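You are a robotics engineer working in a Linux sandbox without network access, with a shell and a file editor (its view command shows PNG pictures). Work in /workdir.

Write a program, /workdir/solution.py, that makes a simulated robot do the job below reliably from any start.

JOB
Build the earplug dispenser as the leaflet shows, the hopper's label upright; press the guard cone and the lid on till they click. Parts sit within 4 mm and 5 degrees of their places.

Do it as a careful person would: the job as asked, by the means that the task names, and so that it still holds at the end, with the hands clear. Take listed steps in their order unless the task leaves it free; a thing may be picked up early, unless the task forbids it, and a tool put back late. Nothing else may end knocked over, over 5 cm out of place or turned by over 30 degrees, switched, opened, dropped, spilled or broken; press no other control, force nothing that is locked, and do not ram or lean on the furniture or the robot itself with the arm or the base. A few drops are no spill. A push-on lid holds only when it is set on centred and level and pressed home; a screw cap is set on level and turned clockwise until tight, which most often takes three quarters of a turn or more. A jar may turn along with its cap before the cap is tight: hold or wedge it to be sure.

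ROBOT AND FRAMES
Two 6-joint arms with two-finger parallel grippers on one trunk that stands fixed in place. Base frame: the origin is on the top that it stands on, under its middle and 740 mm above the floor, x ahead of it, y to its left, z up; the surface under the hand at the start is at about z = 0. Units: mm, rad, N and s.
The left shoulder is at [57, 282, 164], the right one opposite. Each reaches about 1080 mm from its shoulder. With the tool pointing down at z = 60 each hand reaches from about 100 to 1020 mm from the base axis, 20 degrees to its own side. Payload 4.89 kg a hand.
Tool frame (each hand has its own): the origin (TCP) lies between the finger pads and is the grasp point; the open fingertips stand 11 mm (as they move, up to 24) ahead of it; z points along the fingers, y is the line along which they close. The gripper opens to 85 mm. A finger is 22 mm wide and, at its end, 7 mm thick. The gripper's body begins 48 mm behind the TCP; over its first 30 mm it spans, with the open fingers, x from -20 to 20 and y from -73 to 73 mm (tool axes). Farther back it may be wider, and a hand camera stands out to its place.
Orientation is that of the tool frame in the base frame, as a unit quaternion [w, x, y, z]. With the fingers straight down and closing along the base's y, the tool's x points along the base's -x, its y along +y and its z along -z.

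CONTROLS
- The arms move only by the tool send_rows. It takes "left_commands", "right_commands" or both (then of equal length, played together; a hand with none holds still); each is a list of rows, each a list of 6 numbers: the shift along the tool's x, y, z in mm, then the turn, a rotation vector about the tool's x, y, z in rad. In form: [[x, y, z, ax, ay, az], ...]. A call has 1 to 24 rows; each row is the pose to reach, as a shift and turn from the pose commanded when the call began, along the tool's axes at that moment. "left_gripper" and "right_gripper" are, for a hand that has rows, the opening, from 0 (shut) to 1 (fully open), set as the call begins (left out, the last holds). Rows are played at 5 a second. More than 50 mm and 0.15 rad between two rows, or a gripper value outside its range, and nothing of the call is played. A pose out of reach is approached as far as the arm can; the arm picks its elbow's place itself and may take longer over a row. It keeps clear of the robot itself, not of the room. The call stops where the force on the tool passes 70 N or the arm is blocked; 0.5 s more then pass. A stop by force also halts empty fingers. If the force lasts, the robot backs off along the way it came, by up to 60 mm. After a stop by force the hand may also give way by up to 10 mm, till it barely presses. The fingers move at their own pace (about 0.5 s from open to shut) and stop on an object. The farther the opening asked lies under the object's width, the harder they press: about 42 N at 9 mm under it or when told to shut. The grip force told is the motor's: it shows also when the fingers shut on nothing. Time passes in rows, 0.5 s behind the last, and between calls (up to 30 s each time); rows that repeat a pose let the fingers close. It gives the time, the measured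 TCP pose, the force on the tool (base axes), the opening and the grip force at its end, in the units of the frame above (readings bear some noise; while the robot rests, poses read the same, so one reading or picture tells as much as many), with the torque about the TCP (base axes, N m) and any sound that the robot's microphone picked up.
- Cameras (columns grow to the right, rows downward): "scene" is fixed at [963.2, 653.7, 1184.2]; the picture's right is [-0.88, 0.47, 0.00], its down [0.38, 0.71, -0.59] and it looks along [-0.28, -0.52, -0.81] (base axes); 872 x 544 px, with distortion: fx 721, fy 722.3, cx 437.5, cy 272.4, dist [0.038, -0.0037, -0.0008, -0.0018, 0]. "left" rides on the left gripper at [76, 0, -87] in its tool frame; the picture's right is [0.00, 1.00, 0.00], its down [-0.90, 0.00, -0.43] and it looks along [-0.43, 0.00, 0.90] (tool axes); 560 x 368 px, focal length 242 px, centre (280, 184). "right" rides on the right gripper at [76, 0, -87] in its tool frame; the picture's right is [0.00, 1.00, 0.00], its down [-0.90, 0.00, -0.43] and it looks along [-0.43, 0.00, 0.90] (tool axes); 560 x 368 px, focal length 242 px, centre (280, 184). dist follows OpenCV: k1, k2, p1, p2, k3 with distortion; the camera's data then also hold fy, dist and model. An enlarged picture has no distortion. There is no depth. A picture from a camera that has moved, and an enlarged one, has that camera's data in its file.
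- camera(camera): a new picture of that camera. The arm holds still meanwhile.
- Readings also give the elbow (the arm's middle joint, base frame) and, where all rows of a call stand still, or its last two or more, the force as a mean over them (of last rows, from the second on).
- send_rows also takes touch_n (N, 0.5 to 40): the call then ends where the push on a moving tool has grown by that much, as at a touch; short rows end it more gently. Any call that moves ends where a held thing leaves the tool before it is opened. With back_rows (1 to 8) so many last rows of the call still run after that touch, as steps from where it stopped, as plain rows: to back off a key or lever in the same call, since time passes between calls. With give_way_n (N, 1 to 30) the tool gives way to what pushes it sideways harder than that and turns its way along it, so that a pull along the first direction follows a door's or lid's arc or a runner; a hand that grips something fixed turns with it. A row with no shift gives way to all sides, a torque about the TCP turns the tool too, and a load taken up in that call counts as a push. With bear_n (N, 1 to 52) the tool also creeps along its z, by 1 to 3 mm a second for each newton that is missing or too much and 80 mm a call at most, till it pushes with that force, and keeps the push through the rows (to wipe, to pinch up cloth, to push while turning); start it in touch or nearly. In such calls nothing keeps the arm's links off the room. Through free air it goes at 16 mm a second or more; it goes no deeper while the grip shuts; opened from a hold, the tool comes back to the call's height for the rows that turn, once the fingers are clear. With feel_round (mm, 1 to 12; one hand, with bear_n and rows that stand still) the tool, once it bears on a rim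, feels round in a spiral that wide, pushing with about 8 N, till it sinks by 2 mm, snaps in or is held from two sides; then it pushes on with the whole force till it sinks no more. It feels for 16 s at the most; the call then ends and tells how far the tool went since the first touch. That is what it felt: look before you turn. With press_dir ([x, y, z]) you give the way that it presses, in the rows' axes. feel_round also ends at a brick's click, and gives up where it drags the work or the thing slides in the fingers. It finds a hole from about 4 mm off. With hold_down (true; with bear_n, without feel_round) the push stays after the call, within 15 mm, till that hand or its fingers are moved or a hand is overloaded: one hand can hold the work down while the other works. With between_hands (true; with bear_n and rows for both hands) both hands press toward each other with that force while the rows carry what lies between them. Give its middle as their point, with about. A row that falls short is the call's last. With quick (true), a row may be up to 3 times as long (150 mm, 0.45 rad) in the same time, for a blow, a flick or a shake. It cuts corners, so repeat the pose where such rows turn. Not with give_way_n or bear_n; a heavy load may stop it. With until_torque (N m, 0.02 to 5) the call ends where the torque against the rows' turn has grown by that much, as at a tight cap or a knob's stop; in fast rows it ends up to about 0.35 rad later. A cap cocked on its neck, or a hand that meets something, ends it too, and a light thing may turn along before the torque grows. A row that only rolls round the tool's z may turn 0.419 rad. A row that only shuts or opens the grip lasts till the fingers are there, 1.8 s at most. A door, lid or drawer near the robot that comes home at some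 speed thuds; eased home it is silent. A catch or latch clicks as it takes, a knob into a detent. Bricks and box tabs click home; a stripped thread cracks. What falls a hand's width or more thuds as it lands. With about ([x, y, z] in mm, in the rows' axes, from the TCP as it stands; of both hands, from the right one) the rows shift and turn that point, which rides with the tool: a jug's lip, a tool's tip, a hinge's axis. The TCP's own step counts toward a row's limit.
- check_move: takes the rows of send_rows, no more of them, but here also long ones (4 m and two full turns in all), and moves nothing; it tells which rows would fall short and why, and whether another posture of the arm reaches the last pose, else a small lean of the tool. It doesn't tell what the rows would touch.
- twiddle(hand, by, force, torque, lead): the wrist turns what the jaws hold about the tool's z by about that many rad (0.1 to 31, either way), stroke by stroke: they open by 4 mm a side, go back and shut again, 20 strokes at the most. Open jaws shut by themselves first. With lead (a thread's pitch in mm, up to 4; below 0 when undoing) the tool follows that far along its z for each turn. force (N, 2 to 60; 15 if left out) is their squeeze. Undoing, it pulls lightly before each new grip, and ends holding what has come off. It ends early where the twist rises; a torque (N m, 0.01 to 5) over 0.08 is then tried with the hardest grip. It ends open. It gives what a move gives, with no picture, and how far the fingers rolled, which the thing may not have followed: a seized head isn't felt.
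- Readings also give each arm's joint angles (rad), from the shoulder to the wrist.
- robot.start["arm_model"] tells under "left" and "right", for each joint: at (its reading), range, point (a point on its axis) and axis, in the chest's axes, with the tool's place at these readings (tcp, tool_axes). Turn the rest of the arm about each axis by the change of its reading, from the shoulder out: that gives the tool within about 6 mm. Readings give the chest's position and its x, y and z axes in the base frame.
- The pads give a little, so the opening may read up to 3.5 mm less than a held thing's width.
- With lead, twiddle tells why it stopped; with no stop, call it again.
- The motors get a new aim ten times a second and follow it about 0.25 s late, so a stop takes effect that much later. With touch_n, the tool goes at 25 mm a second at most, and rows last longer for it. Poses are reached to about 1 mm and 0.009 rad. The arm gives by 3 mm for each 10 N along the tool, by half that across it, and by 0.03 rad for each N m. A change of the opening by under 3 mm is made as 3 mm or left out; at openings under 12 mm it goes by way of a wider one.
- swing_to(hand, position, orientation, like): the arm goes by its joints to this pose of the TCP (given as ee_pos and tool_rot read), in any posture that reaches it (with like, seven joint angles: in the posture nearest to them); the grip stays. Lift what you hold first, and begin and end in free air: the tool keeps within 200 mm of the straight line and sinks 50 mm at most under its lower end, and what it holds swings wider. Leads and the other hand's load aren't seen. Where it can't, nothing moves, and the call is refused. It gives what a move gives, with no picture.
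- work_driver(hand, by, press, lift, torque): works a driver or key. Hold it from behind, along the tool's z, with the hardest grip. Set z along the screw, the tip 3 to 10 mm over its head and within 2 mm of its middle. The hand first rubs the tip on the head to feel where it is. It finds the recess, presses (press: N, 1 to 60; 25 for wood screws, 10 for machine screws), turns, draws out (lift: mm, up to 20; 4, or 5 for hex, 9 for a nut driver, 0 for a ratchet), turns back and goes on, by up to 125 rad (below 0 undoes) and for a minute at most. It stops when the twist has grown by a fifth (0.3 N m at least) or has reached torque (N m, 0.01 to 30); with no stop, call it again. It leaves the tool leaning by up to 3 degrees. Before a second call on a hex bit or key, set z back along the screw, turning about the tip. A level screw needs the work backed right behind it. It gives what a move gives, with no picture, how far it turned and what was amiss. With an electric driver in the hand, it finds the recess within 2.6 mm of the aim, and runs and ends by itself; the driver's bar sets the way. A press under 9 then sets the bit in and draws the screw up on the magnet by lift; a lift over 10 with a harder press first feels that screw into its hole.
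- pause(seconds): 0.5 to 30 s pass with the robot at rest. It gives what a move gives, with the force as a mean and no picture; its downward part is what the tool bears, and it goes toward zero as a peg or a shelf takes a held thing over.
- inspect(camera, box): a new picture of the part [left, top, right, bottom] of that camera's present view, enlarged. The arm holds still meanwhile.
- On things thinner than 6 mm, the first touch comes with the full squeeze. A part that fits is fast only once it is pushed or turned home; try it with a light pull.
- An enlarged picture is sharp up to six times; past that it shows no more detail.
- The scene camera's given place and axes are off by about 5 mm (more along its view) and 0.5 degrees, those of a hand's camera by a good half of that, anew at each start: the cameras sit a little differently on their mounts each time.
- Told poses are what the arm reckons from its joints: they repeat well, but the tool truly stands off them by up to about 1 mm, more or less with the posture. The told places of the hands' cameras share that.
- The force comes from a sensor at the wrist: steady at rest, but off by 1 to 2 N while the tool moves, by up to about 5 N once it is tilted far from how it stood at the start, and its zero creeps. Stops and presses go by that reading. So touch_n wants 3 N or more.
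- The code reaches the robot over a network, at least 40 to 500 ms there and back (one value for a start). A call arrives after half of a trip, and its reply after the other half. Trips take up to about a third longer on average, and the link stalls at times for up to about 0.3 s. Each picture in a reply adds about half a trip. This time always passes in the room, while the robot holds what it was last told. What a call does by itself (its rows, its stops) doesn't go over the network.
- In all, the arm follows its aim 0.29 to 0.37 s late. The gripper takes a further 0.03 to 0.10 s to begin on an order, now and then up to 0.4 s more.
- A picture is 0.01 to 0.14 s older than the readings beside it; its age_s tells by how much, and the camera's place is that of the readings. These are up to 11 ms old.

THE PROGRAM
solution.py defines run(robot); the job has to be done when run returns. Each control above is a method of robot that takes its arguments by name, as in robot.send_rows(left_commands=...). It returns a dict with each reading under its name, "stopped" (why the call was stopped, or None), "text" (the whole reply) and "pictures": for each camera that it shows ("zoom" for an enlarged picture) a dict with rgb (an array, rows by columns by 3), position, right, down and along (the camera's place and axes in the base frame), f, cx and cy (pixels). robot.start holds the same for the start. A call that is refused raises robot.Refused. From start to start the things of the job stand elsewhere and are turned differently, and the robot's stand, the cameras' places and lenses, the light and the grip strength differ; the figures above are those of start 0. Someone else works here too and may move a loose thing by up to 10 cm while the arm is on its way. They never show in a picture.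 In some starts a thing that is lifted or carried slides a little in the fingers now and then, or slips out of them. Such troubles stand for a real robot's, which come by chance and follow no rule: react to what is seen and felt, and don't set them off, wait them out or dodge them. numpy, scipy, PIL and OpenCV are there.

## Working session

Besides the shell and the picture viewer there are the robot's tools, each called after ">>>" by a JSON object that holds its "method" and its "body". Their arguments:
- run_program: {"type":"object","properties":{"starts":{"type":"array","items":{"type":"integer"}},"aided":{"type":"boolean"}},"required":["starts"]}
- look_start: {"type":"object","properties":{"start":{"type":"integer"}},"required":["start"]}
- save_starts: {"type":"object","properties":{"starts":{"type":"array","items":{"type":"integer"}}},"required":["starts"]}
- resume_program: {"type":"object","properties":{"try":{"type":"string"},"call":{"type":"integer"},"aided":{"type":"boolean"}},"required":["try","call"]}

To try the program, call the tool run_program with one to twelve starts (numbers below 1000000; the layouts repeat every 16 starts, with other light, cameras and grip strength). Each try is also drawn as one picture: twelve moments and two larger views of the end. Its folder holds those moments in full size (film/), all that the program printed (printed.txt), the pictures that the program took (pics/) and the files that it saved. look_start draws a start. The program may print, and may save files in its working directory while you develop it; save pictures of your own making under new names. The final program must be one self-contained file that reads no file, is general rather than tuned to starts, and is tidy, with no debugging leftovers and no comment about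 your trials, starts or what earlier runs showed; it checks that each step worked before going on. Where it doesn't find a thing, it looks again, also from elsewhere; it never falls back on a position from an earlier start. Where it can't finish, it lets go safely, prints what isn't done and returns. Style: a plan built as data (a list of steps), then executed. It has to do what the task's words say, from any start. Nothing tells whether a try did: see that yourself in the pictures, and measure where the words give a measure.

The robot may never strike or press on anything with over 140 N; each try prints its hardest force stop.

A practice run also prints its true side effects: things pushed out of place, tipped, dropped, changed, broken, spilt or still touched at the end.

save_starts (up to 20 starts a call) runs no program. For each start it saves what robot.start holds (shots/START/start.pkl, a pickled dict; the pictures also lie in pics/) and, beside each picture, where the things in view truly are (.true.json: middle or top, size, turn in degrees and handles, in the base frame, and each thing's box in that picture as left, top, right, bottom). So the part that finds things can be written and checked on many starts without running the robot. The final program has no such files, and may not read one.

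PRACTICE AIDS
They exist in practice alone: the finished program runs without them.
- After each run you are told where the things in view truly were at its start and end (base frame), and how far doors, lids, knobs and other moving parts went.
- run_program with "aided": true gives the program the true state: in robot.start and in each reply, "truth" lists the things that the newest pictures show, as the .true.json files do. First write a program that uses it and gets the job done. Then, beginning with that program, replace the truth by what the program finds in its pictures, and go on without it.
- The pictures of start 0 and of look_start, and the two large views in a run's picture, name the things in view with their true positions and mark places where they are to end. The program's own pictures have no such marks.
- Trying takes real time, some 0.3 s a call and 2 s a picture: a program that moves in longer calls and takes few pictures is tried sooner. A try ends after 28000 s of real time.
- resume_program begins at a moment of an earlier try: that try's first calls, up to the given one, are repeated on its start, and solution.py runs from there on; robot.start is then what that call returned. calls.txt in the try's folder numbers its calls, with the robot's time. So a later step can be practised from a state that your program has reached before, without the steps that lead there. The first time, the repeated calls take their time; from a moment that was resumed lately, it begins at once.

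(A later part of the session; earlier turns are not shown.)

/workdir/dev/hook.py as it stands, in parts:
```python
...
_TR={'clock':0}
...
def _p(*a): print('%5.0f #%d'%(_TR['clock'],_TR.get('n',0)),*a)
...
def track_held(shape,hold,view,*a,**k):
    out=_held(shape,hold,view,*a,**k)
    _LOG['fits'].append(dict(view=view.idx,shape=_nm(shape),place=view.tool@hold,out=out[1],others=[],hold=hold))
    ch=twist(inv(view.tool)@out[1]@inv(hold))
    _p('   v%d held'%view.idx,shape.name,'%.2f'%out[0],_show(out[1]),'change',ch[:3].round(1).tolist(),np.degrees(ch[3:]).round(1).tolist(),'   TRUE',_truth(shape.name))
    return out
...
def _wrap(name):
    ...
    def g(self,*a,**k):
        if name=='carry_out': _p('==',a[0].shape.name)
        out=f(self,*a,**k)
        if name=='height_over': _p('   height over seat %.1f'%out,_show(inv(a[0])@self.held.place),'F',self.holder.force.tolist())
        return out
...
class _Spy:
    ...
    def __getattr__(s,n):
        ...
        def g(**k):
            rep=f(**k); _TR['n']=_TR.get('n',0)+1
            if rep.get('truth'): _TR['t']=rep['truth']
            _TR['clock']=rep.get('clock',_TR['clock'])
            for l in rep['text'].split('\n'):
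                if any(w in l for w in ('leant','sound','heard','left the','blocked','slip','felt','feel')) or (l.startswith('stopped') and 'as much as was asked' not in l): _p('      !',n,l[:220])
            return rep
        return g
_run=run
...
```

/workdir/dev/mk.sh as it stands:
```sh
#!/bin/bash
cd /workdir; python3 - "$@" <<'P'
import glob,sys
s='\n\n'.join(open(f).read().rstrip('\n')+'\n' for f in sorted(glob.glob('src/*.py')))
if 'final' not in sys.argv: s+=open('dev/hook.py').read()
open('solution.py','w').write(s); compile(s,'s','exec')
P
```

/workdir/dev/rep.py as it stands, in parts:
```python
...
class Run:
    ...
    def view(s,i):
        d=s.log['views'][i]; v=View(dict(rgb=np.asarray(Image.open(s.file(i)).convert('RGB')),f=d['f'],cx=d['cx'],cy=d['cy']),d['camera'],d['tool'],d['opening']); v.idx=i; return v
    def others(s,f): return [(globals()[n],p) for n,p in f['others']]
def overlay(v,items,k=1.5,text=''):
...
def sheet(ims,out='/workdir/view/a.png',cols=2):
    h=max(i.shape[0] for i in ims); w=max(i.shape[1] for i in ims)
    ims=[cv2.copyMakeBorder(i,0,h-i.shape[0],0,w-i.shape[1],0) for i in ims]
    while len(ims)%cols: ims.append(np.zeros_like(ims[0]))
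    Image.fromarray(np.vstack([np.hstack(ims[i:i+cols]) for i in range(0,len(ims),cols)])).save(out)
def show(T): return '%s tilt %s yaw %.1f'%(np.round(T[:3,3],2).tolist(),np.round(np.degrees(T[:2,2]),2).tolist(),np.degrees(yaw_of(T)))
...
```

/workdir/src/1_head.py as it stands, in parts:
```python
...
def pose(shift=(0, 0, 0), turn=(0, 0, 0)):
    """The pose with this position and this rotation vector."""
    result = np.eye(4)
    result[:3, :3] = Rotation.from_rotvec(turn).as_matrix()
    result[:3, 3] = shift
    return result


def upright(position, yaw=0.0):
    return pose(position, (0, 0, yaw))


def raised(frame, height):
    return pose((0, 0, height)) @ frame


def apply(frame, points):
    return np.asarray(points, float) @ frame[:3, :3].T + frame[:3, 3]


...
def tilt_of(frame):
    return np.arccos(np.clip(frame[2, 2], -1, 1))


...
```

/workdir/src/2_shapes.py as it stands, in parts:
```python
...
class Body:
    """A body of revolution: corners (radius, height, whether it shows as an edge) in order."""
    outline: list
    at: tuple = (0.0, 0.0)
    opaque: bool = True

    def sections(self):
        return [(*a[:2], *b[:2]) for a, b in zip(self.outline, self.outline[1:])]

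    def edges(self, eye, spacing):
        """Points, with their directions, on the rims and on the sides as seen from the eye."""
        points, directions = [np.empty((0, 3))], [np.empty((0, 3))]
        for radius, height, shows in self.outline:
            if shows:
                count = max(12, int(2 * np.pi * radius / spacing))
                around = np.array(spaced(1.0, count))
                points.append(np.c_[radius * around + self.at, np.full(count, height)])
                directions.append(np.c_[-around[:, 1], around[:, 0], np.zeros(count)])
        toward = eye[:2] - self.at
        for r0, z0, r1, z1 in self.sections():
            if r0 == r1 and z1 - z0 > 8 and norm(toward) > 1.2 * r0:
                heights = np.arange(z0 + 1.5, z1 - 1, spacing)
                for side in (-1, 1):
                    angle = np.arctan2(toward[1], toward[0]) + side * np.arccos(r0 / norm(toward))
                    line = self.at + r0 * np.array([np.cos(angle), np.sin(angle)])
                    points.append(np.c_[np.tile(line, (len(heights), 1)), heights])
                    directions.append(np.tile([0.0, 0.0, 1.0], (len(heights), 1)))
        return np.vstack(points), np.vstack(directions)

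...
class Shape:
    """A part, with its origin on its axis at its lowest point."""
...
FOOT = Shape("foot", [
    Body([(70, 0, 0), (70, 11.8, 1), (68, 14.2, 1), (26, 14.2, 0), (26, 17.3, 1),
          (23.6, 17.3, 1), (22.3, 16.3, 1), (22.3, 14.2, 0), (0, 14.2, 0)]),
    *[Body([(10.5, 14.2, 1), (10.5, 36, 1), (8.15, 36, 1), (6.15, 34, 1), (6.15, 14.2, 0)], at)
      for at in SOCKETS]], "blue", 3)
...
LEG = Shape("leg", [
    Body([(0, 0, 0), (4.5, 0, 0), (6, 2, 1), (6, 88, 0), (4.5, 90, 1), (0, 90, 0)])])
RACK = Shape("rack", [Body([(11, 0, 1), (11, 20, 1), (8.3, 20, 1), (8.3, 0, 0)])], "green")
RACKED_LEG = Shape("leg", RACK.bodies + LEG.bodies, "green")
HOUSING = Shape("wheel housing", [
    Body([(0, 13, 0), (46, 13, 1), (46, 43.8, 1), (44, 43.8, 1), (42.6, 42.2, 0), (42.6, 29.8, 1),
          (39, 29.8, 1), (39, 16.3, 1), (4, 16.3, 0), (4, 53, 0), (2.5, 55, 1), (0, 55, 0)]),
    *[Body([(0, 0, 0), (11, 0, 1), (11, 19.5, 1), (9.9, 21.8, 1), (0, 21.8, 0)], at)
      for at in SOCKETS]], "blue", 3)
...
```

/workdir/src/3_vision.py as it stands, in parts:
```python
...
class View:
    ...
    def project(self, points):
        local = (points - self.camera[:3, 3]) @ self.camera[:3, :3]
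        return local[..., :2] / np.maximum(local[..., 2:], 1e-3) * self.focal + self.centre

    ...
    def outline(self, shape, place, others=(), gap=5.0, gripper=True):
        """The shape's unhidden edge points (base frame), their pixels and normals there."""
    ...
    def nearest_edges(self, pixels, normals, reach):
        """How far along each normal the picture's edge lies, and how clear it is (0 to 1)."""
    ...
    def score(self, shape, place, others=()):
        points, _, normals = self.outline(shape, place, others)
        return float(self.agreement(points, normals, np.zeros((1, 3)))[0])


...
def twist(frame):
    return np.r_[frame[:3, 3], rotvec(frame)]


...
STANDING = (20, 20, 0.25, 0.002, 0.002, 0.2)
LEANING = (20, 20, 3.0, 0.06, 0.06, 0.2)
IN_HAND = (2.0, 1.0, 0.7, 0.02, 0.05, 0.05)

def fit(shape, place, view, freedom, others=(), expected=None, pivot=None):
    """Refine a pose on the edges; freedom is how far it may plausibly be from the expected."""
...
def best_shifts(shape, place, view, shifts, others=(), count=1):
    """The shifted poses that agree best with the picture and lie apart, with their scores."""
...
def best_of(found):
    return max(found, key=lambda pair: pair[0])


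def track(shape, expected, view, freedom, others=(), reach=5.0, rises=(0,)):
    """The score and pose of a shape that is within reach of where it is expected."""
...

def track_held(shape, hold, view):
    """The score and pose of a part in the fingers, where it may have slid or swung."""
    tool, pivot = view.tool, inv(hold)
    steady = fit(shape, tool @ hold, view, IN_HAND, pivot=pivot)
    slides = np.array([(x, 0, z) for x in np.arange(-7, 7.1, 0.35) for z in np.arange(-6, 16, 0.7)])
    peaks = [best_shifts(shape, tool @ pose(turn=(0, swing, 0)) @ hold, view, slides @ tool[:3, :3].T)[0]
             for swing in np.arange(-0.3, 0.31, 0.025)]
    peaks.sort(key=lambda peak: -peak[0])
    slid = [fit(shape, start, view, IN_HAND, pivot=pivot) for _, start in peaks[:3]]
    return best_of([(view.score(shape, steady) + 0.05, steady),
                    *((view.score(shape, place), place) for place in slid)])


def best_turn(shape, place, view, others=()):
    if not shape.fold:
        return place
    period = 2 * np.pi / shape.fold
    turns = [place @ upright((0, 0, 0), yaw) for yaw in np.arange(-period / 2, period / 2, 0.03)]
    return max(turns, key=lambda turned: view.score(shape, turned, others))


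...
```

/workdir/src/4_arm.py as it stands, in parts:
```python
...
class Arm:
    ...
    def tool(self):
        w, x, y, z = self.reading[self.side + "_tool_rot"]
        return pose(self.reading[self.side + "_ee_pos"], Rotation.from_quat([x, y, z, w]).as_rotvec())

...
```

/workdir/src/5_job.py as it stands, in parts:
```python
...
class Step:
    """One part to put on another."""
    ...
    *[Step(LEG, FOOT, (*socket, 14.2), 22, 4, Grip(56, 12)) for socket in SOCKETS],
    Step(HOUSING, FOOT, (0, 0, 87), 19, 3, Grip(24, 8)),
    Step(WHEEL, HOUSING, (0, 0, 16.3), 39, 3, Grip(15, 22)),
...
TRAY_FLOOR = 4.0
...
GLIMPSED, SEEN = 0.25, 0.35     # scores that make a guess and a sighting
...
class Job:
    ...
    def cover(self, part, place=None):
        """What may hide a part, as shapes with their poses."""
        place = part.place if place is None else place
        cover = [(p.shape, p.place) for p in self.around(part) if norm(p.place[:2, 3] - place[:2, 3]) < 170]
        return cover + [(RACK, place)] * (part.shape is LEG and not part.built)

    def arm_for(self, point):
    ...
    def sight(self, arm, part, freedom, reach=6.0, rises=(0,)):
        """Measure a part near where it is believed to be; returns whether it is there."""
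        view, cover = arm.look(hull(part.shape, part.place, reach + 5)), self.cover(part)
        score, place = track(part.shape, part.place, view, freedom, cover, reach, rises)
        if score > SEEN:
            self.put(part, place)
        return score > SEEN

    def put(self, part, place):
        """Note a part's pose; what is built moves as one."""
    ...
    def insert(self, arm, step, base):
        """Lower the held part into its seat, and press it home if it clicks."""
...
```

```bash
cd /workdir && cat runs/009_start16/printed.txt | cut -c1-200
```

```text
    5 #4    v0 cands catch dish [(0.33, [540, 313, 4])]
    5 #4    v1 cands catch dish [(0.78, [469, -261, 4])]
    5 #4    v0 cands leg [(0.26, [467, 313, 4]), (0.24, [399, 340, 4]), (0.2, [393, 314, 4])]
    5 #4    v1 cands leg [(0.52, [567, -390, 4]), (0.48, [556, -270, 4]), (0.48, [561, -330, 4]), (0.29, [439, -316, 4])]
    5 #4    v0 cands wheel housing [(0.25, [422, 211, 4])]
    5 #4    v1 cands wheel housing [(0.53, [418, -368, 4])]
    5 #4    v0 cands metering wheel [(0.72, [541, 208, 4])]
    5 #4    v0 cands guard cone [(0.49, [546, 319, 4])]
    5 #4    v1 cands guard cone [(0.36, [475, -257, 4])]
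    5 #4    v0 cands hopper [(0.52, [436, 336, 4]), (0.29, [424, 222, 4]), (0.22, [522, 217, 4])]
    5 #4    v1 cands hopper [(0.4, [418, -364, 4]), (0.32, [714, -457, 4])]
    5 #4    v0 cands lid [(0.83, [421, 214, 4])]
    5 #4    v1 cands lid [(0.36, [416, -372, 4]), (0.21, [441, -318, 4])]
   22 #7    v2 cands foot [(0.46, [501, -28, 0])]
   32 #10    v3 foot 0.69 [497.8, -20.8, 0.9] t[-0.0, -0.4] y-25.4 moved 7.7    TRUE [502, -23, 18] t0 y-25
   37 #12    v4 foot 0.67 [499.5, -27.1, 1.1] t[0.3, 0.1] y-25.5 moved 2.0    TRUE [502, -23, 18] t0 y-25
   45 #14    v5 foot 0.67 [503.3, -18.5, 1.1] t[-0.4, -0.1] y-25.4 moved 9.5    TRUE [502, -23, 18] t0 y-25
   45 #14    mount [-0.6481, 3.206, 2.7442, -0.0017, -0.0055, -0.0024] [502.5, -23.3, 0.0] t[-0.0, 0.0] y-25.4 [0.69, 0.67, 0.67]
   55 #17    v6 foot 0.66 [501.6, -27.0, 1.2] t[0.2, 0.1] y-25.7 moved 4.0    TRUE [502, -23, 18] t0 y-25
   60 #19    v7 foot 0.68 [506.0, -24.4, 1.6] t[-0.2, 0.4] y-25.6 moved 4.0    TRUE [502, -23, 18] t0 y-25
   68 #21    v8 foot 0.67 [498.9, -23.7, 1.5] t[0.2, -0.3] y-25.7 moved 4.0    TRUE [502, -23, 18] t0 y-25
   68 #21    mount [2.8038, -1.5591, 1.2338, -0.0057, 0.0036, 0.0008] [502.5, -23.1, 0.0] t[-0.1, -0.0] y-25.6 [0.66, 0.68, 0.67]
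   68 #21 == catch dish
   74 #23    v9 catch dish 0.82 [470.2, -256.8, 4.0] t[-0.0, 0.0] y-0.0 moved 4.2    TRUE [470, -257, 16] t0 y95
   81 #26    v10 catch dish 0.72 [469.9, -256.7, 4.0] t[0.0, 0.0] y-0.0 moved 0.3    TRUE [470, -257, 16] t0 y95
   86 #29    v11 held catch dish 0.75 [469.6, -256.7, 34.2] t[0.5, 0.4] y0.0 change [0.2, 0.0, -0.3] [0.4, 0.4, -0.0]    TRUE [470, -257, 46] t0 y95
   95 #33    v12 held catch dish 0.69 [502.5, -23.6, 52.5] t[0.1, -0.2] y-5.7 change [0.0, -0.0, -0.1] [-0.1, 0.1, 0.0]    TRUE [503, -24, 64] t0 y87
   95 #34    v13 foot 0.60 [502.7, -23.3, 0.0] t[-0.0, -0.0] y-25.7 moved 0.3    TRUE [502, -23, 18] t0 y-25
   99 #36    v14 held catch dish 0.67 [502.6, -23.5, 23.4] t[0.0, -0.2] y-5.7 change [-0.0, -0.0, -0.0] [-0.0, -0.1, 0.0]    TRUE [503, -24, 35] t0 y87
  103 #37    height over seat 0.2 [0.1, -0.2, 0.2] t[-0.0, 0.2] y-0.1 F [-0.6, -0.6, 0.7]
  108 #41    v15 catch dish 0.68 [502.8, -23.4, 14.4] t[0.0, -0.0] y-5.7 moved 0.2    TRUE [503, -23, 26] t0 y87
  108 #41 == leg
  113 #44    v16 leg 0.66 [567.6, -385.1, 4.0] t[0.0, 0.0] y-0.0 moved 4.8    TRUE [567, -385, 49] t0 y95 | [562, -325, 49] t0 y95 | [556, -266, 49] t0 y95
  119 #47    v17 leg 0.70 [567.5, -385.0, 4.1] t[0.1, 0.0] y-0.0 moved 0.2    TRUE [567, -385, 49] t0 y95 | [562, -325, 49] t0 y95 | [556, -266, 49] t0 y95
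  125 #51    v18 held leg 0.50 [568.6, -386.5, 30.1] t[1.5, -0.7] y-0.1 change [-3.9, -0.1, 3.4] [-0.0, 1.6, 0.0]    TRUE [567, -386, 79] t0 y95 | [562, -325, 49] t0 y95 | [556, -266, 49] t0 y95
  134 #55    v19 held leg 0.62 [528.3, 26.9, 68.1] t[1.0, -0.1] y34.0 change [-2.4, -0.4, 4.0] [-0.4, 1.2, 0.3]    TRUE [524, 27, 119] t2 y132 | [562, -325, 49] t0 y95 | [556, -266, 49] t0 y95
  134 #56    v20 foot 0.66 [502.4, -23.2, -0.1] t[-0.0, -0.0] y-25.6 moved 0.3    TRUE [502, -23, 18] t0 y-25
  137 #58    v21 held leg 0.62 [526.6, 27.7, 42.1] t[0.2, -0.2] y34.4 change [0.0, -0.0, 0.0] [-0.1, -0.0, 0.0]    TRUE [522, 27, 92] t3 y133 | [562, -325, 49] t0 y95 | [556, -266, 49] t0 y95
  143 #59    height over seat 1.6 [0.7, -0.3, 1.6] t[-0.4, 0.1] y0.2 F [1.3, 0.7, -0.8]
  148 #63    v22 leg 0.51 [525.9, 27.0, 13.5] t[0.7, 0.1] y34.5 moved 2.6    TRUE [526, 27, 59] t0 y132 | [562, -325, 49] t0 y95 | [556, -266, 49] t0 y95
  148 #63 == leg
  151 #65    v23 leg 0.70 [556.3, -266.0, 4.0] t[0.0, 0.0] y-0.0 moved 4.0    TRUE [526, 27, 59] t0 y132 | [562, -325, 49] t0 y95 | [556, -266, 49] t0 y95
  157 #68    v24 leg 0.62 [556.2, -265.3, 4.0] t[0.0, -0.0] y-0.0 moved 0.6    TRUE [526, 27, 59] t0 y132 | [562, -325, 49] t0 y95 | [556, -266, 49] t0 y95
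  161 #71    v25 held leg 0.59 [558.7, -265.9, 26.8] t[2.6, -2.1] y0.0 change [-6.9, -0.1, 6.6] [-0.6, 3.3, 0.0]    TRUE [526, 27, 59] t0 y132 | [562, -325, 49] t0 y95 | [556, -265, 79] t0 y96
  170 #75    v26 held leg 0.64 [446.7, -27.1, 71.1] t[-0.7, -0.2] y34.8 change [1.4, 0.1, 0.2] [0.1, -0.5, -0.1]    TRUE [526, 27, 59] t0 y132 | [562, -325, 49] t0 y95 | [441, -27, 121] t3 y132
  170 #76    v27 foot 0.56 [502.9, -23.4, -0.2] t[-0.1, -0.0] y-25.6 moved 0.6    TRUE [502, -23, 18] t0 y-25
  173 #78    v28 held leg 0.62 [446.6, -27.6, 42.2] t[0.1, -0.2] y34.1 change [-0.1, -0.0, 0.1] [-0.0, 0.1, 0.0]    TRUE [526, 27, 59] t0 y132 | [562, -325, 49] t0 y95 | [442, -28, 92] t2 y131
  179 #79    height over seat -0.2 [0.6, -0.4, -0.2] t[0.1, 0.0] y0.2 F [0.8, 0.2, -1.6]
  183 #83    v29 leg 0.58 [444.3, -27.9, 14.6] t[1.1, 0.1] y34.6 moved 3.6    TRUE [526, 27, 59] t0 y132 | [562, -325, 49] t0 y95 | [446, -28, 59] t0 y130
  183 #83 == leg
  188 #85    v30 leg 0.57 [563.9, -325.2, 0.0] t[-0.0, 0.0] y-0.0 moved 6.8    TRUE [526, 27, 59] t0 y132 | [562, -325, 49] t0 y95 | [446, -28, 59] t0 y130
  194 #88    v31 leg 0.51 [562.9, -325.3, 0.0] t[0.0, -0.0] y0.0 moved 1.0    TRUE [526, 27, 59] t0 y132 | [562, -325, 49] t0 y95 | [446, -28, 59] t0 y130
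  197 #91    v32 held leg 0.52 [572.1, -324.2, 30.3] t[-4.1, -0.3] y0.0 change [-3.3, -0.3, -0.7] [-0.1, -4.1, -0.0]    TRUE [526, 27, 59] t0 y132 | [562, -325, 79] t0 y95 | [446, -28, 59] t0 y130
  206 #95    v33 held leg 0.60 [533.4, -69.7, 70.1] t[0.9, -0.2] y4.5 change [-0.4, -0.1, 0.3] [-0.2, 1.0, -0.1]    TRUE [526, 27, 59] t0 y132 | [528, -70, 119] t4 y108 | [446, -28, 59] t0 y130
  206 #96    v34 foot 0.68 [502.5, -22.9, -0.2] t[-0.1, -0.0] y-25.7 moved 0.6    TRUE [502, -23, 18] t0 y-25
  209 #98    v35 held leg 0.54 [535.0, -69.7, 41.9] t[-0.1, 0.1] y4.1 change [-0.3, -0.0, 0.3] [-0.1, -0.0, -0.0]    TRUE [526, 27, 59] t0 y132 | [528, -70, 91] t3 y108 | [446, -28, 59] t0 y130
  213 #99    height over seat 17.7 [1.1, -0.7, 17.7] t[-0.2, 0.1] y-0.2 F [0.5, 1.0, 0.4]
  218 #103    v36 held leg 0.60 [532.9, -70.1, 71.2] t[1.1, 0.1] y4.6 change [0.0, -0.0, 0.1] [-0.1, 1.2, -0.0]    TRUE [526, 27, 59] t0 y132 | [528, -71, 121] t3 y108 | [446, -28, 59] t0 y130
  218 #104    v37 foot 0.69 [502.4, -22.9, -0.1] t[-0.1, -0.0] y-25.7 moved 0.1    TRUE [502, -23, 18] t0 y-25
  221 #106    v38 held leg 0.55 [534.7, -68.4, 41.5] t[-0.1, -0.2] y4.1 change [-0.3, -0.1, 0.3] [-0.0, -0.1, 0.0]    TRUE [526, 27, 59] t0 y132 | [528, -69, 91] t2 y108 | [446, -28, 59] t0 y130
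  225 #107    height over seat 17.3 [1.1, 0.8, 17.3] t[-0.1, -0.2] y-0.2 F [0.3, 0.7, 0.2]
  233 #108       ! send_rows stopped in row 4 (right hand): it sank and bears again, or is held from two sides; the commanded pose is now the measured one
  233 #108    height over seat -4.6 [6.4, 0.1, -4.6] t[-0.9, -0.5] y-0.3 F [-0.2, 0.7, 0.7]
  237 #112    v39 leg 0.54 [538.3, -68.9, 12.8] t[-1.9, -0.3] y4.0 moved 3.9    TRUE [526, 27, 59] t0 y132 | [534, -69, 59] t0 y108 | [446, -28, 59] t0 y130
  237 #112 == wheel housing
  243 #115    v40 wheel housing 0.57 [420.0, -364.0, 3.8] t[0.1, 0.0] y-24.7 moved 4.6    TRUE [409, -365, 32] t0 y95
  249 #118    v41 wheel housing 0.57 [420.0, -363.7, 3.8] t[0.1, 0.1] y-24.7 moved 0.3    TRUE [409, -365, 32] t0 y95
  253 #121    v42 held wheel housing 0.57 [419.9, -363.4, 34.0] t[-0.1, -0.0] y-24.7 change [-0.1, 0.4, -0.0] [0.1, -0.1, -0.0]    TRUE [409, -365, 61] t0 y96
  261 #124    v43 held wheel housing 0.57 [501.8, -23.1, 139.9] t[-0.2, -0.0] y-24.9 change [0.0, -0.0, -0.1] [0.0, 0.1, -0.3]    TRUE [491, -24, 167] t0 y95
  261 #125    v44 foot 0.74 [502.4, -22.8, -0.2] t[-0.1, -0.0] y-25.6 moved 0.2    TRUE [502, -23, 18] t0 y-25
  265 #127    v45 held wheel housing 0.51 [502.7, -22.7, 111.8] t[-0.2, -0.0] y-24.9 change [-0.1, -0.0, 0.1] [-0.2, -0.1, -1.1]    TRUE [492, -24, 139] t0 y97
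  272 #128    height over seat 1.3 [0.4, 0.2, 1.3] t[-0.1, 0.2] y0.1 F [0.2, 1.0, 0.6]
  277 #132    v46 wheel housing 0.57 [502.5, -23.3, 88.1] t[0.3, 0.1] y-25.5 moved 0.7    TRUE [492, -24, 116] t0 y95
  277 #132 == metering wheel
  284 #135    v47 metering wheel 0.84 [545.6, 205.3, 4.3] t[-0.0, 0.0] y27.1 moved 5.4    TRUE [545, 206, 18] t0 y87
  291 #138    v48 metering wheel 0.75 [545.7, 205.4, 4.3] t[0.1, 0.0] y27.0 moved 0.2    TRUE [545, 206, 18] t0 y87
  295 #141    v49 held metering wheel 0.75 [545.2, 205.7, 34.0] t[0.2, 0.0] y26.9 change [-0.1, 0.3, 0.0] [0.0, 0.1, 0.1]    TRUE [545, 206, 48] t0 y87
  302 #144    v50 held metering wheel 0.74 [503.2, -23.0, 179.0] t[0.2, 0.0] y34.3 change [0.0, 0.0, 0.0] [0.1, -0.1, 0.0]    TRUE [503, -23, 193] t0 y94
  302 #145    v51 wheel housing 0.64 [502.1, -23.2, 88.0] t[0.3, -0.1] y-25.3 moved 0.4    TRUE [492, -24, 116] t0 y95
  306 #147    v52 held metering wheel 0.73 [501.8, -23.2, 149.4] t[0.2, 0.0] y34.8 change [0.0, -0.0, -0.1] [-0.0, 0.1, 0.0]    TRUE [502, -23, 163] t0 y95
  315 #149    height over seat -0.1 [-0.1, -0.9, -0.1] t[-0.1, 0.1] y-0.0 F [-1.3, -0.5, 0.6]
  320 #153    v53 metering wheel 0.82 [502.3, -23.4, 104.5] t[-0.1, 0.1] y34.6 moved 0.7    TRUE [502, -23, 118] t0 y95
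  320 #153 == guard cone
  327 #156    v54 guard cone 0.76 [551.7, 315.4, 4.2] t[0.0, 0.0] y0.0 moved 6.2    TRUE [551, 315, 18] t0 y87
  334 #159    v55 guard cone 0.69 [551.1, 315.4, 4.2] t[0.1, -0.0] y-0.0 moved 0.7    TRUE [551, 315, 18] t0 y87
  339 #163    v56 held guard cone 0.58 [550.9, 315.5, 34.2] t[0.3, -0.4] y-0.0 change [0.3, -0.2, -0.2] [-0.4, 0.3, 0.0]    TRUE [551, 316, 48] t0 y87
  346 #166    v57 held guard cone 0.55 [503.4, -22.7, 178.2] t[0.5, -0.1] y4.6 change [-0.1, -0.0, 0.0] [0.0, 0.2, -0.0]    TRUE [503, -23, 192] t0 y91
  346 #167    v58 wheel housing 0.58 [502.5, -23.4, 88.1] t[0.1, 0.1] y-25.4 moved 0.5    TRUE [492, -24, 116] t0 y95
  349 #169    v59 held guard cone 0.56 [502.7, -24.0, 149.7] t[-0.1, 0.2] y5.0 change [0.2, -0.0, -0.3] [-0.0, -0.3, 0.0]    TRUE [503, -24, 163] t0 y92
  354 #170    height over seat 1.6 [0.1, -0.6, 1.6] t[0.1, 0.2] y-0.1 F [-0.8, -0.2, 2.1]
  356 #171       ! send_rows heard: snap
  362 #175    v60 guard cone 0.72 [502.1, -23.4, 132.9] t[0.5, -0.1] y4.6 moved 3.3    TRUE [502, -23, 146] t0 y91
  362 #175 == hopper
  368 #178    v61 hopper 0.56 [441.2, 334.0, 4.1] t[0.0, 0.0] y0.0 moved 5.9    TRUE [441, 334, 52] t0 y-44
  375 #181    v62 hopper 0.52 [441.1, 334.1, 4.2] t[0.0, 0.0] y0.0 moved 0.2    TRUE [441, 334, 52] t0 y-44
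  379 #184    v63 held hopper 0.63 [441.5, 334.3, 33.7] t[0.1, -0.1] y0.5 change [-0.3, 0.0, -0.1] [0.0, 0.1, -0.5]    TRUE [441, 334, 81] t0 y-43
  388 #188    v64 held hopper 0.59 [503.0, -23.1, 166.7] t[-0.2, 0.2] y4.7 change [0.0, -0.1, 0.0] [-0.0, 0.0, 0.0]    TRUE [502, -23, 214] t0 y-39
  388 #189    v65 wheel housing 0.56 [502.5, -24.0, 88.2] t[0.1, 0.3] y-25.4 moved 0.6    TRUE [492, -24, 116] t0 y95
  392 #191    v66 held hopper 0.59 [501.8, -22.9, 137.7] t[0.3, -0.4] y4.7 change [0.0, 0.0, -0.1] [-0.1, 0.1, 0.0]    TRUE [502, -23, 185] t0 y-39
  398 #192    height over seat 0.1 [1.0, -0.6, 0.1] t[-0.0, -0.1] y0.0 F [-1.7, -0.7, 1.5]
  403 #196    v67 hopper 0.50 [502.9, -23.1, 118.5] t[0.0, -0.6] y4.6 moved 1.5    TRUE [503, -24, 166] t0 y-39
  403 #196 == lid
  415 #200    v68 lid 0.73 [425.9, 210.7, 3.9] t[0.0, -0.0] y-0.0 moved 6.0    TRUE [426, 211, 21] t0 y87
  420 #203    v69 lid 0.65 [425.8, 210.7, 4.1] t[0.1, -0.0] y0.0 moved 0.2    TRUE [426, 211, 21] t0 y87
  424 #206    v70 held lid 0.67 [425.3, 210.7, 33.2] t[0.2, 0.1] y0.0 change [-0.2, -0.1, 0.0] [0.1, 0.1, -0.0]    TRUE [425, 211, 50] t0 y87
  431 #209    v71 held lid 0.63 [502.6, -24.1, 248.4] t[-0.3, -0.6] y4.5 change [-0.0, -0.1, -0.0] [-0.0, -0.0, -0.0]    TRUE [502, -24, 265] t1 y91
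  431 #210    v72 hopper 0.66 [502.7, -24.1, 119.4] t[0.0, 0.0] y4.6 moved 1.3    TRUE [503, -24, 166] t0 y-39
  435 #212    v73 held lid 0.64 [503.0, -23.8, 220.2] t[0.1, -0.2] y4.5 change [-0.0, -0.0, 0.0] [-0.0, 0.0, -0.0]    TRUE [503, -24, 237] t0 y91
  439 #213    height over seat -0.1 [0.6, -0.4, -0.1] t[0.1, 0.0] y0.0 F [-0.9, 0.7, 1.8]
  441 #214       ! send_rows heard: snap
  447 #218    v74 lid 0.68 [502.9, -23.9, 206.2] t[0.2, 0.2] y4.6 moved 2.5    TRUE [503, -24, 223] t0 y91
The dispenser is built.
  451 #219 end, cpu 64
```

View /workdir/runs/009_start16/film.png

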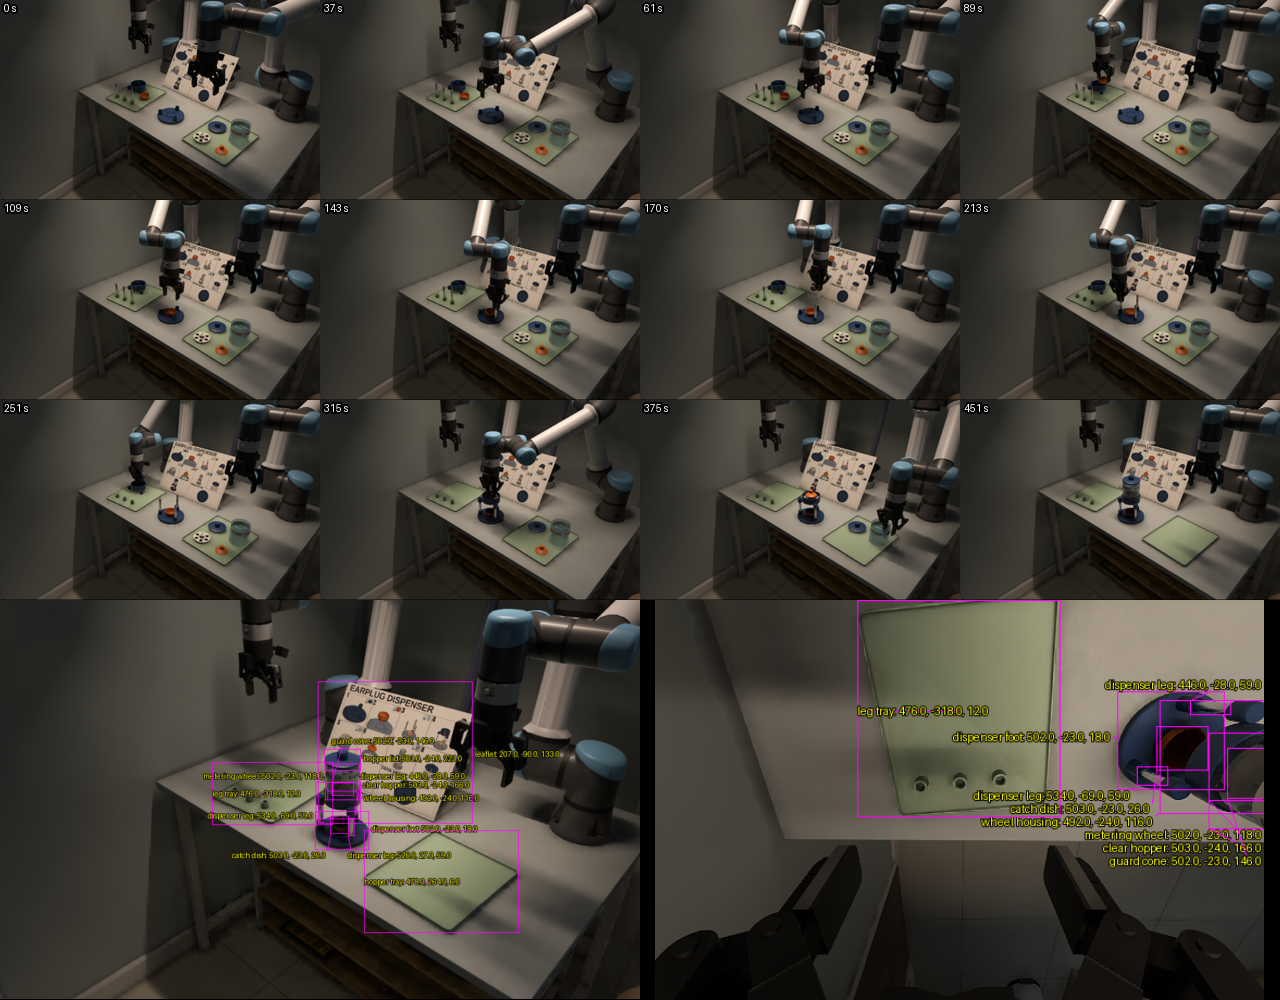

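```bash
cd /workdir && cat > dev/t2.py <<'E'
import sys; sys.path.insert(0,'dev')
from rep import *
r=Run(9); ims=[]
for i in (17,18,25,30):
    v=r.view(i); f=[f for f in r.fits if f['view']==i][-1]
    p=f['place'] if 'hold' in f else f['out']
    if i==30: p=upright((561.9,-325.2,4))
    print(i,v.score(LEG,f['place'],r.others(f)),v.score(LEG,f['out'],r.others(f)),v.score(LEG,p,r.others(f)),v.focal)
    ims.append(overlay(v,[(LEG,p,r.others(f))],1.7,str(i)))
sheet(ims)
E
python3 dev/t2.py
```

```text
17 0.657779965093895 0.6966964497404721 0.6966964497404721 632.1
18 0.3405088702406698 0.4961316257775859 0.3405088702406698 555.6
25 0.3340171909289138 0.5862907543225239 0.3340171909289138 555.6
30 0.0046216091160218 0.5710112665574206 0.49569737157677807 976.9
```

View /workdir/view/a.png

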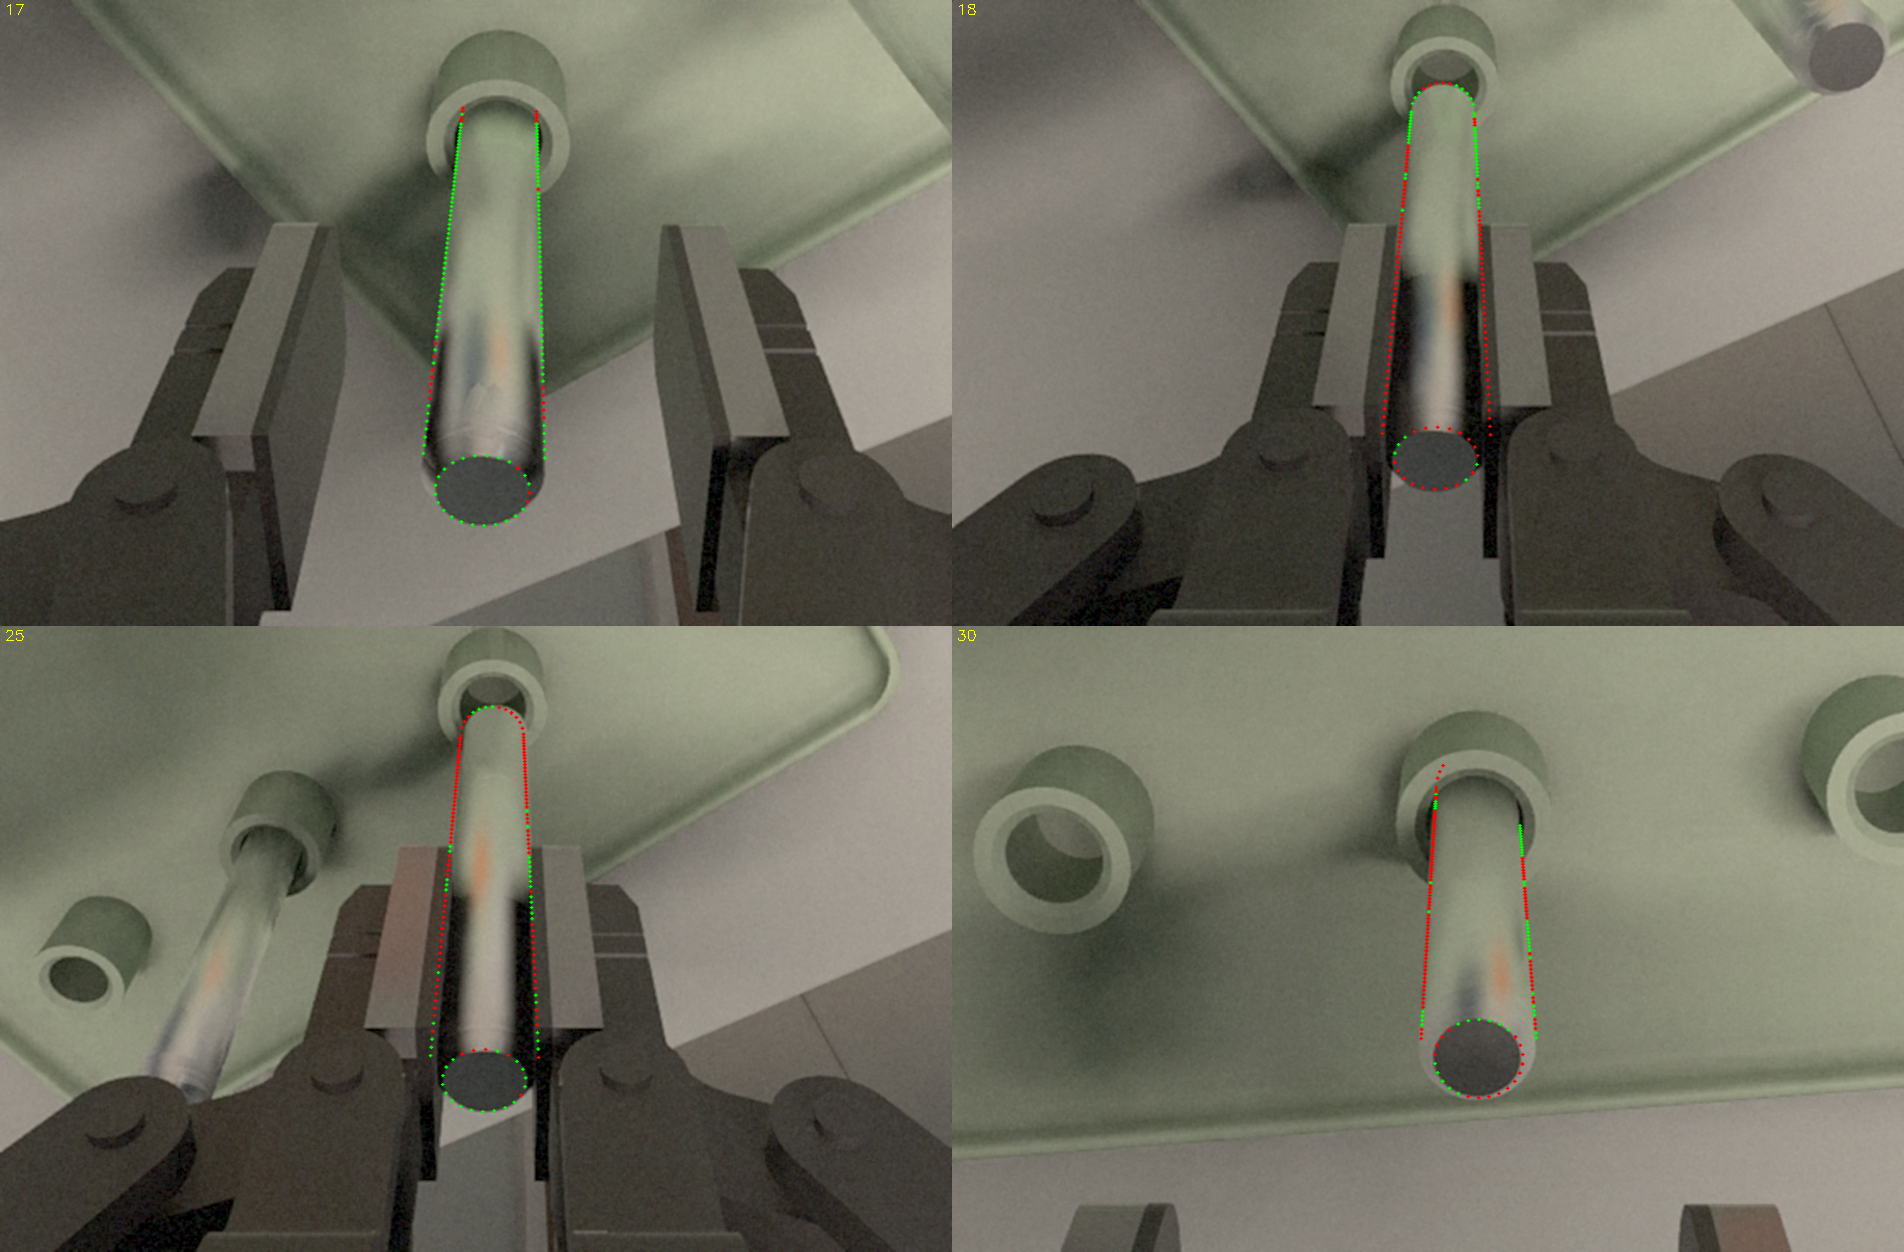

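```bash
cd /workdir && cat > dev/t2.py <<'E'
import sys; sys.path.insert(0,'dev')
from rep import *
r=Run(9); ims=[]
from scipy.optimize import minimize
def radial(v,shape,p,others=()):
    pts,px,nr=v.outline(shape,p,others,gap=2); off,cl=v.nearest_edges(px,nr,3)
    loc=apply(inv(p),pts); out=pts+ (loc*[1,1,0]/norm(loc[:,:2],axis=1)[:,None])@p[:3,:3].T*0.1
    g=((v.project(out)-px)*nr).sum(1)*10
    ok=cl>.5
    return loc[ok],off[ok]/g[ok]
for pre,held in ((17,(18,19,21)),(24,(25,26,28)),(31,(32,33,35,36,38))):
    v=r.view(pre); f=[f for f in r.fits if f['view']==pre][-1]
    p=fit(RACK,upright((*f['out'][:2,3],4)),v,STANDING,[(LEG,f['out'])]); print('rack',show(p),v.score(RACK,p,[(LEG,p)]))
    hold=inv(r.view(held[0]).tool)@raised(p,30) if 0 else inv(v.tool)@p
    for i in (pre,*held):
        v=r.view(i); top=Shape('',[Body([(4.5,90,1),(0,90,0)])])
        q=track(top,v.tool@hold,v,(3,3,.01,.001,.001,.001),reach=2)[1]
        loc,d=radial(v,top,q); s='top r %.2f n %d sd %.2f'%(4.5+np.median(d),len(d),d.std())+' shift '+str(twist(inv(v.tool@hold)@q)[:3].round(2))
        loc,d=radial(v,LEG,q); side=(loc[:,2]>3)&(loc[:,2]<88)
        a=side&(apply(inv(v.tool)@q,loc)[:,1]>apply(inv(v.tool)@q,[0,0,45])[1]); b=side&~a
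        print(i,s,'side r %.2f'%(6+(np.median(d[a])+np.median(d[b]))/2),'bottom',np.round(np.median(d[loc[:,2]<3]),2),(loc[:,2]<3).sum())
E
python3 dev/t2.py
```

```text
rack [567.65, -385.05, 4.01] tilt [-0.02, 0.01] yaw 0.0 0.7625127994138856
17 top r 4.48 n 57 sd 0.08 shift [-0.02  0.07 -0.  ] side r 6.03 bottom -0.6 7
18 top r 4.48 n 54 sd 0.07 shift [ 0.02  1.35 -0.  ] side r 5.63 bottom 0.18 35
19 top r 4.38 n 56 sd 0.09 shift [-1.41  2.22 -0.  ] side r 5.78 bottom -0.42 35
21 top r 4.36 n 57 sd 0.11 shift [-1.39  2.14 -0.  ] side r 5.78 bottom -0.47 32
rack [556.1, -265.28, 4.04] tilt [-0.01, -0.0] yaw -0.0 0.7684106498618039
24 top r 4.46 n 59 sd 0.07 shift [ 0.08 -0.1  -0.  ] side r 6.01 bottom 0.03 9
25 top r 4.48 n 53 sd 0.09 shift [ 0.09  0.11 -0.  ] side r 5.86 bottom 0.1 35
26 top r 4.37 n 56 sd 0.11 shift [-0.9   0.79 -0.  ] side r 5.74 bottom -0.35 31
28 top r 4.42 n 57 sd 0.12 shift [-0.98  0.84 -0.  ] side r 5.79 bottom -0.28 32
rack [561.8, -325.37, 4.03] tilt [-0.02, 0.01] yaw -0.0 0.7375838018196812
31 top r 4.44 n 60 sd 0.10 shift [ 0.12  0.   -0.  ] side r 5.96 bottom 0.2 9
32 top r 4.46 n 56 sd 0.10 shift [ 0.02  0.04 -0.  ] side r 5.82 bottom 0.07 36
33 top r 4.45 n 57 sd 0.09 shift [ 0.22 -0.01 -0.  ] side r 6.08 bottom 0.19 37
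35 top r 4.45 n 56 sd 0.09 shift [ 0.2  -0.01 -0.  ] side r 5.89 bottom 0.11 33
36 top r 4.45 n 56 sd 0.08 shift [ 0.26 -0.01 -0.  ] side r 5.96 bottom 0.32 37
38 top r 4.45 n 56 sd 0.09 shift [ 0.21 -0.05 -0.  ] side r 5.87 bottom 0.26 36
```

```bash
cd /workdir && python3 - <<'E'
s=open('src/2_shapes.py').read()
s=s.replace('''    opaque: bool = True
''','''    opaque: bool = True
    shiny: bool = False     # its sides mirror what is round them, so they count for less
''')
s=s.replace('heights = np.arange(z0 + 1.5, z1 - 1, spacing)','heights = np.arange(z0 + 1.5, z1 - 1, spacing + 6 * self.shiny)')
s=s.replace('Body([(0, 0, 0), (4.5, 0, 0), (6, 2, 1), (6, 88, 0), (4.5, 90, 1), (0, 90, 0)])])','Body([(0, 0, 0), (4.5, 0, 0), (5.95, 1.7, 1), (5.95, 88, 0), (4.46, 90, 1), (0, 90, 0)], shiny=True)])')
open('src/2_shapes.py','w').write(s)
s=open('src/5_job.py').read()
s=s.replace('Step(HOUSING, FOOT, (0, 0, 87), 19,','Step(HOUSING, FOOT, (0, 0, 88.2), 16,')
s=s.replace('''        return cover + [(RACK, place)] * (part.shape is LEG and not part.built)
''','''        return cover
''')
s=s.replace('''        score, place = track(part.shape, part.place, view, freedom, cover, reach, rises)
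''','''        score, place = track(part.shape, part.place, view, freedom, cover, reach, rises)
        if part.shape is LEG and not part.built:
            racked, rack = track(RACKED_LEG, upright((*part.place[:2, 3], TRAY_FLOOR)), view, STANDING, cover, reach)
            if racked > SEEN and view.score(RACK, rack, [(LEG, rack)]) > SEEN:
                score, place = track(LEG, rack, view, STANDING, [(RACK, rack)], 1)
''')
open('src/5_job.py','w').write(s)
s=open('dev/hook.py').read()
s=s.replace('''            return rep
''','''            j=_TR.get('job')
            if j and j.held and rep.get('truth') and n=='send_rows':
                side=j.holder.side; w,x,y,z=rep[side+'_tool_rot']; T=pose(rep[side+'_ee_pos'],Rotation.from_quat([x,y,z,w]).as_rotvec())
                c=[t for t in rep['truth'] if t['name'].split()[-1]==j.held.shape.name.split()[-1]]
                if c:
                    t=min(c,key=lambda t:norm(np.array(t['centre'])-T[:3,3])); h=apply(inv(T),t['centre'])
                    old=_TR.get('h')
                    if old and old[0] is j.held and (norm(h-old[1])>1.6 or abs(t['tilt']-old[2])>2): _p('      ~ true in-hand change',(h-old[1]).round(1).tolist(),'tilt',t['tilt'],'open',rep[side+'_opening'],'at',t['centre']); old=None
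                    if not old or old[0] is not j.held: _TR['h']=(j.held,h,t['tilt'])
            elif j and not j.held: _TR['h']=None
            return rep
''')
s=s.replace("        if name=='carry_out': _p(","        _TR['job']=self\n        if name=='carry_out': _p(")
open('dev/hook.py','w').write(s)
E
cat > dev/t2.py <<'E'
import sys; sys.path.insert(0,'dev')
from rep import *
r=Run(9); ims=[]
for pre,held in ((17,(18,19,21)),(24,(25,26,28)),(31,(32,33,35,36,38))):
    v=r.view(pre); f=[f for f in r.fits if f['view']==pre][-1]
    p=track(RACKED_LEG,upright((*f['out'][:2,3],4)),v,STANDING)[1]
    s,p=track(LEG,p,v,STANDING,[(RACK,p)],1); print(round(s,2),show(p))
    hold=inv(v.tool)@p
    for i in held:
        v=r.view(i); s,q=track_held(LEG,hold,v); h=inv(v.tool)@q
        tr=min((t for t in r.log['views'][i]['truth'] if t['name']=='dispenser leg'),key=lambda t:norm(t['centre']-q[:3,3]-[0,0,45]))
        print(i,round(s,2),twist(h@inv(hold)).round(3),apply(q,[0,0,45]).round(1),round(np.degrees(tilt_of(q)),1),tr['centre'],tr['tilt']); hold=h
E
python3 dev/t2.py
```

```text
0.69 [567.61, -385.03, 4.03] tilt [-0.02, 0.04] yaw -0.0
18 0.56 [ 0.513  0.481  0.019 -0.002  0.003 -0.001] [ 567.4 -386.1   78.6] 0.5 [567.0, -386.0, 79.0] 0
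19 0.58 [-6.308  0.264  7.977  0.003  0.051 -0.   ] [529.5  26.8 112.7] 1.1 [524.0, 27.0, 119.0] 2
21 0.59 [ 0.111  0.014 -0.072 -0.003 -0.002  0.001] [527.   27.5  86.8] 0.4 [522.0, 27.0, 92.0] 3
0.61 [556.07, -265.25, 4.15] tilt [-0.0, -0.05] yaw -0.0
25 0.67 [ 0.006  0.207  0.078 -0.006  0.001  0.   ] [ 556.4 -265.    78.5] 0.4 [556.0, -265.0, 79.0] 0
26 0.61 [ 0.787  0.073  0.42  -0.    -0.004 -0.   ] [441.  -27.5 122.3] 3.7 [441.0, -27.0, 121.0] 3
28 0.63 [-0.193 -0.007  0.227 -0.001  0.002 -0.   ] [441.8 -27.9  93.2] 2.8 [442.0, -28.0, 92.0] 2
0.61 [561.79, -325.33, 4.1] tilt [0.02, -0.01] yaw -0.0
32 0.63 [ 0.062 -0.003  0.024 -0.    -0.    -0.   ] [ 561.8 -324.3   78.7] 0.0 [562.0, -325.0, 79.0] 0
33 0.65 [-0.18  -0.028 -0.002 -0.001  0.002 -0.   ] [527.8 -70.3 119.4] 4.1 [528.0, -70.0, 119.0] 4
35 0.6 [-0.09   0.017  0.091 -0.001 -0.001  0.   ] [528.4 -70.   91.3] 3.2 [528.0, -70.0, 91.0] 3
36 0.67 [ 0.016 -0.012 -0.021 -0.     0.002 -0.   ] [527.9 -70.4 120.8] 3.4 [528.0, -71.0, 121.0] 3
38 0.59 [-0.033 -0.025  0.051 -0.001 -0.    -0.   ] [528.2 -69.   91.2] 2.2 [528.0, -69.0, 91.0] 2
```

```bash
cd /workdir && python3 - <<'E'
s=open('src/3_vision.py').read()
old=s[s.index('def track_held('):s.index('def best_turn(')]
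new='''def track_held(shape, hold, view):
    """The score and pose of a part in the fingers, where it may have slid or swung."""
    tool = view.tool
    slides = np.array([(x, 0, z) for x in np.arange(-7, 7.1, 0.35) for z in np.arange(-6, 16, 0.7)])
    peaks = [best_shifts(shape, tool @ pose(turn=(0, swing, 0)) @ hold, view, slides @ tool[:3, :3].T)[0]
             for swing in np.arange(-0.3, 0.31, 0.025)]
    peaks.sort(key=lambda peak: -peak[0])
    fits = [fit(shape, start, view, IN_HAND, expected=tool @ hold, pivot=inv(hold))
            for start in (tool @ hold, *(place for _, place in peaks[:3]))]
    return best_of((view.score(shape, place) + 0.03 * (place is fits[0]), place) for place in fits)


'''
s=s.replace(old,new).replace('IN_HAND = (2.0, 1.0, 0.7, 0.02, 0.05, 0.05)','IN_HAND = (1.0, 1.0, 3.0, 0.02, 0.08, 0.1)')
open('src/3_vision.py','w').write(s)
E
python3 dev/t2.py; dev/mk.sh
```

```text
0.69 [567.61, -385.03, 4.03] tilt [-0.02, 0.04] yaw -0.0
18 0.61 [ 0.225  1.047  0.394  0.005  0.004 -0.006] [ 567.7 -386.    78.2] 0.2 [567.0, -386.0, 79.0] 0
19 0.61 [ 0.194  0.013  1.546 -0.003  0.001  0.   ] [524.8  26.7 118.5] 1.7 [524.0, 27.0, 119.0] 2
21 0.67 [-0.092 -0.014  0.101 -0.     0.     0.   ] [522.4  27.2  92.4] 2.5 [522.0, 27.0, 92.0] 3
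0.61 [556.07, -265.25, 4.15] tilt [-0.0, -0.05] yaw -0.0
25 0.65 [-0.087  0.202  0.174 -0.006  0.002  0.   ] [ 556.5 -265.1   78.4] 0.4 [556.0, -265.0, 79.0] 0
26 0.61 [-0.061  0.03   1.322 -0.001  0.002  0.   ] [441.8 -27.5 121.3] 3.3 [441.0, -27.0, 121.0] 3
28 0.63 [-0.155  0.003  0.15  -0.     0.002  0.   ] [442.5 -27.9  92.3] 2.4 [442.0, -28.0, 92.0] 2
0.61 [561.79, -325.33, 4.1] tilt [0.02, -0.01] yaw -0.0
32 0.61 [ 0.008 -0.007  0.081 -0.     0.    -0.   ] [ 561.9 -324.3   78.6] 0.1 [562.0, -325.0, 79.0] 0
33 0.63 [-0.08  -0.02  -0.107 -0.001  0.001 -0.   ] [527.7 -70.3 119.4] 4.1 [528.0, -70.0, 119.0] 4
35 0.58 [-0.169  0.01   0.176 -0.001  0.     0.   ] [528.4 -70.   91.3] 3.3 [528.0, -70.0, 91.0] 3
36 0.65 [ 0.041 -0.01  -0.05  -0.     0.002 -0.   ] [527.9 -70.4 120.7] 3.4 [528.0, -71.0, 121.0] 3
38 0.57 [-0.072 -0.028  0.094 -0.001 -0.    -0.   ] [528.3 -69.   91.2] 2.2 [528.0, -69.0, 91.0] 2
```

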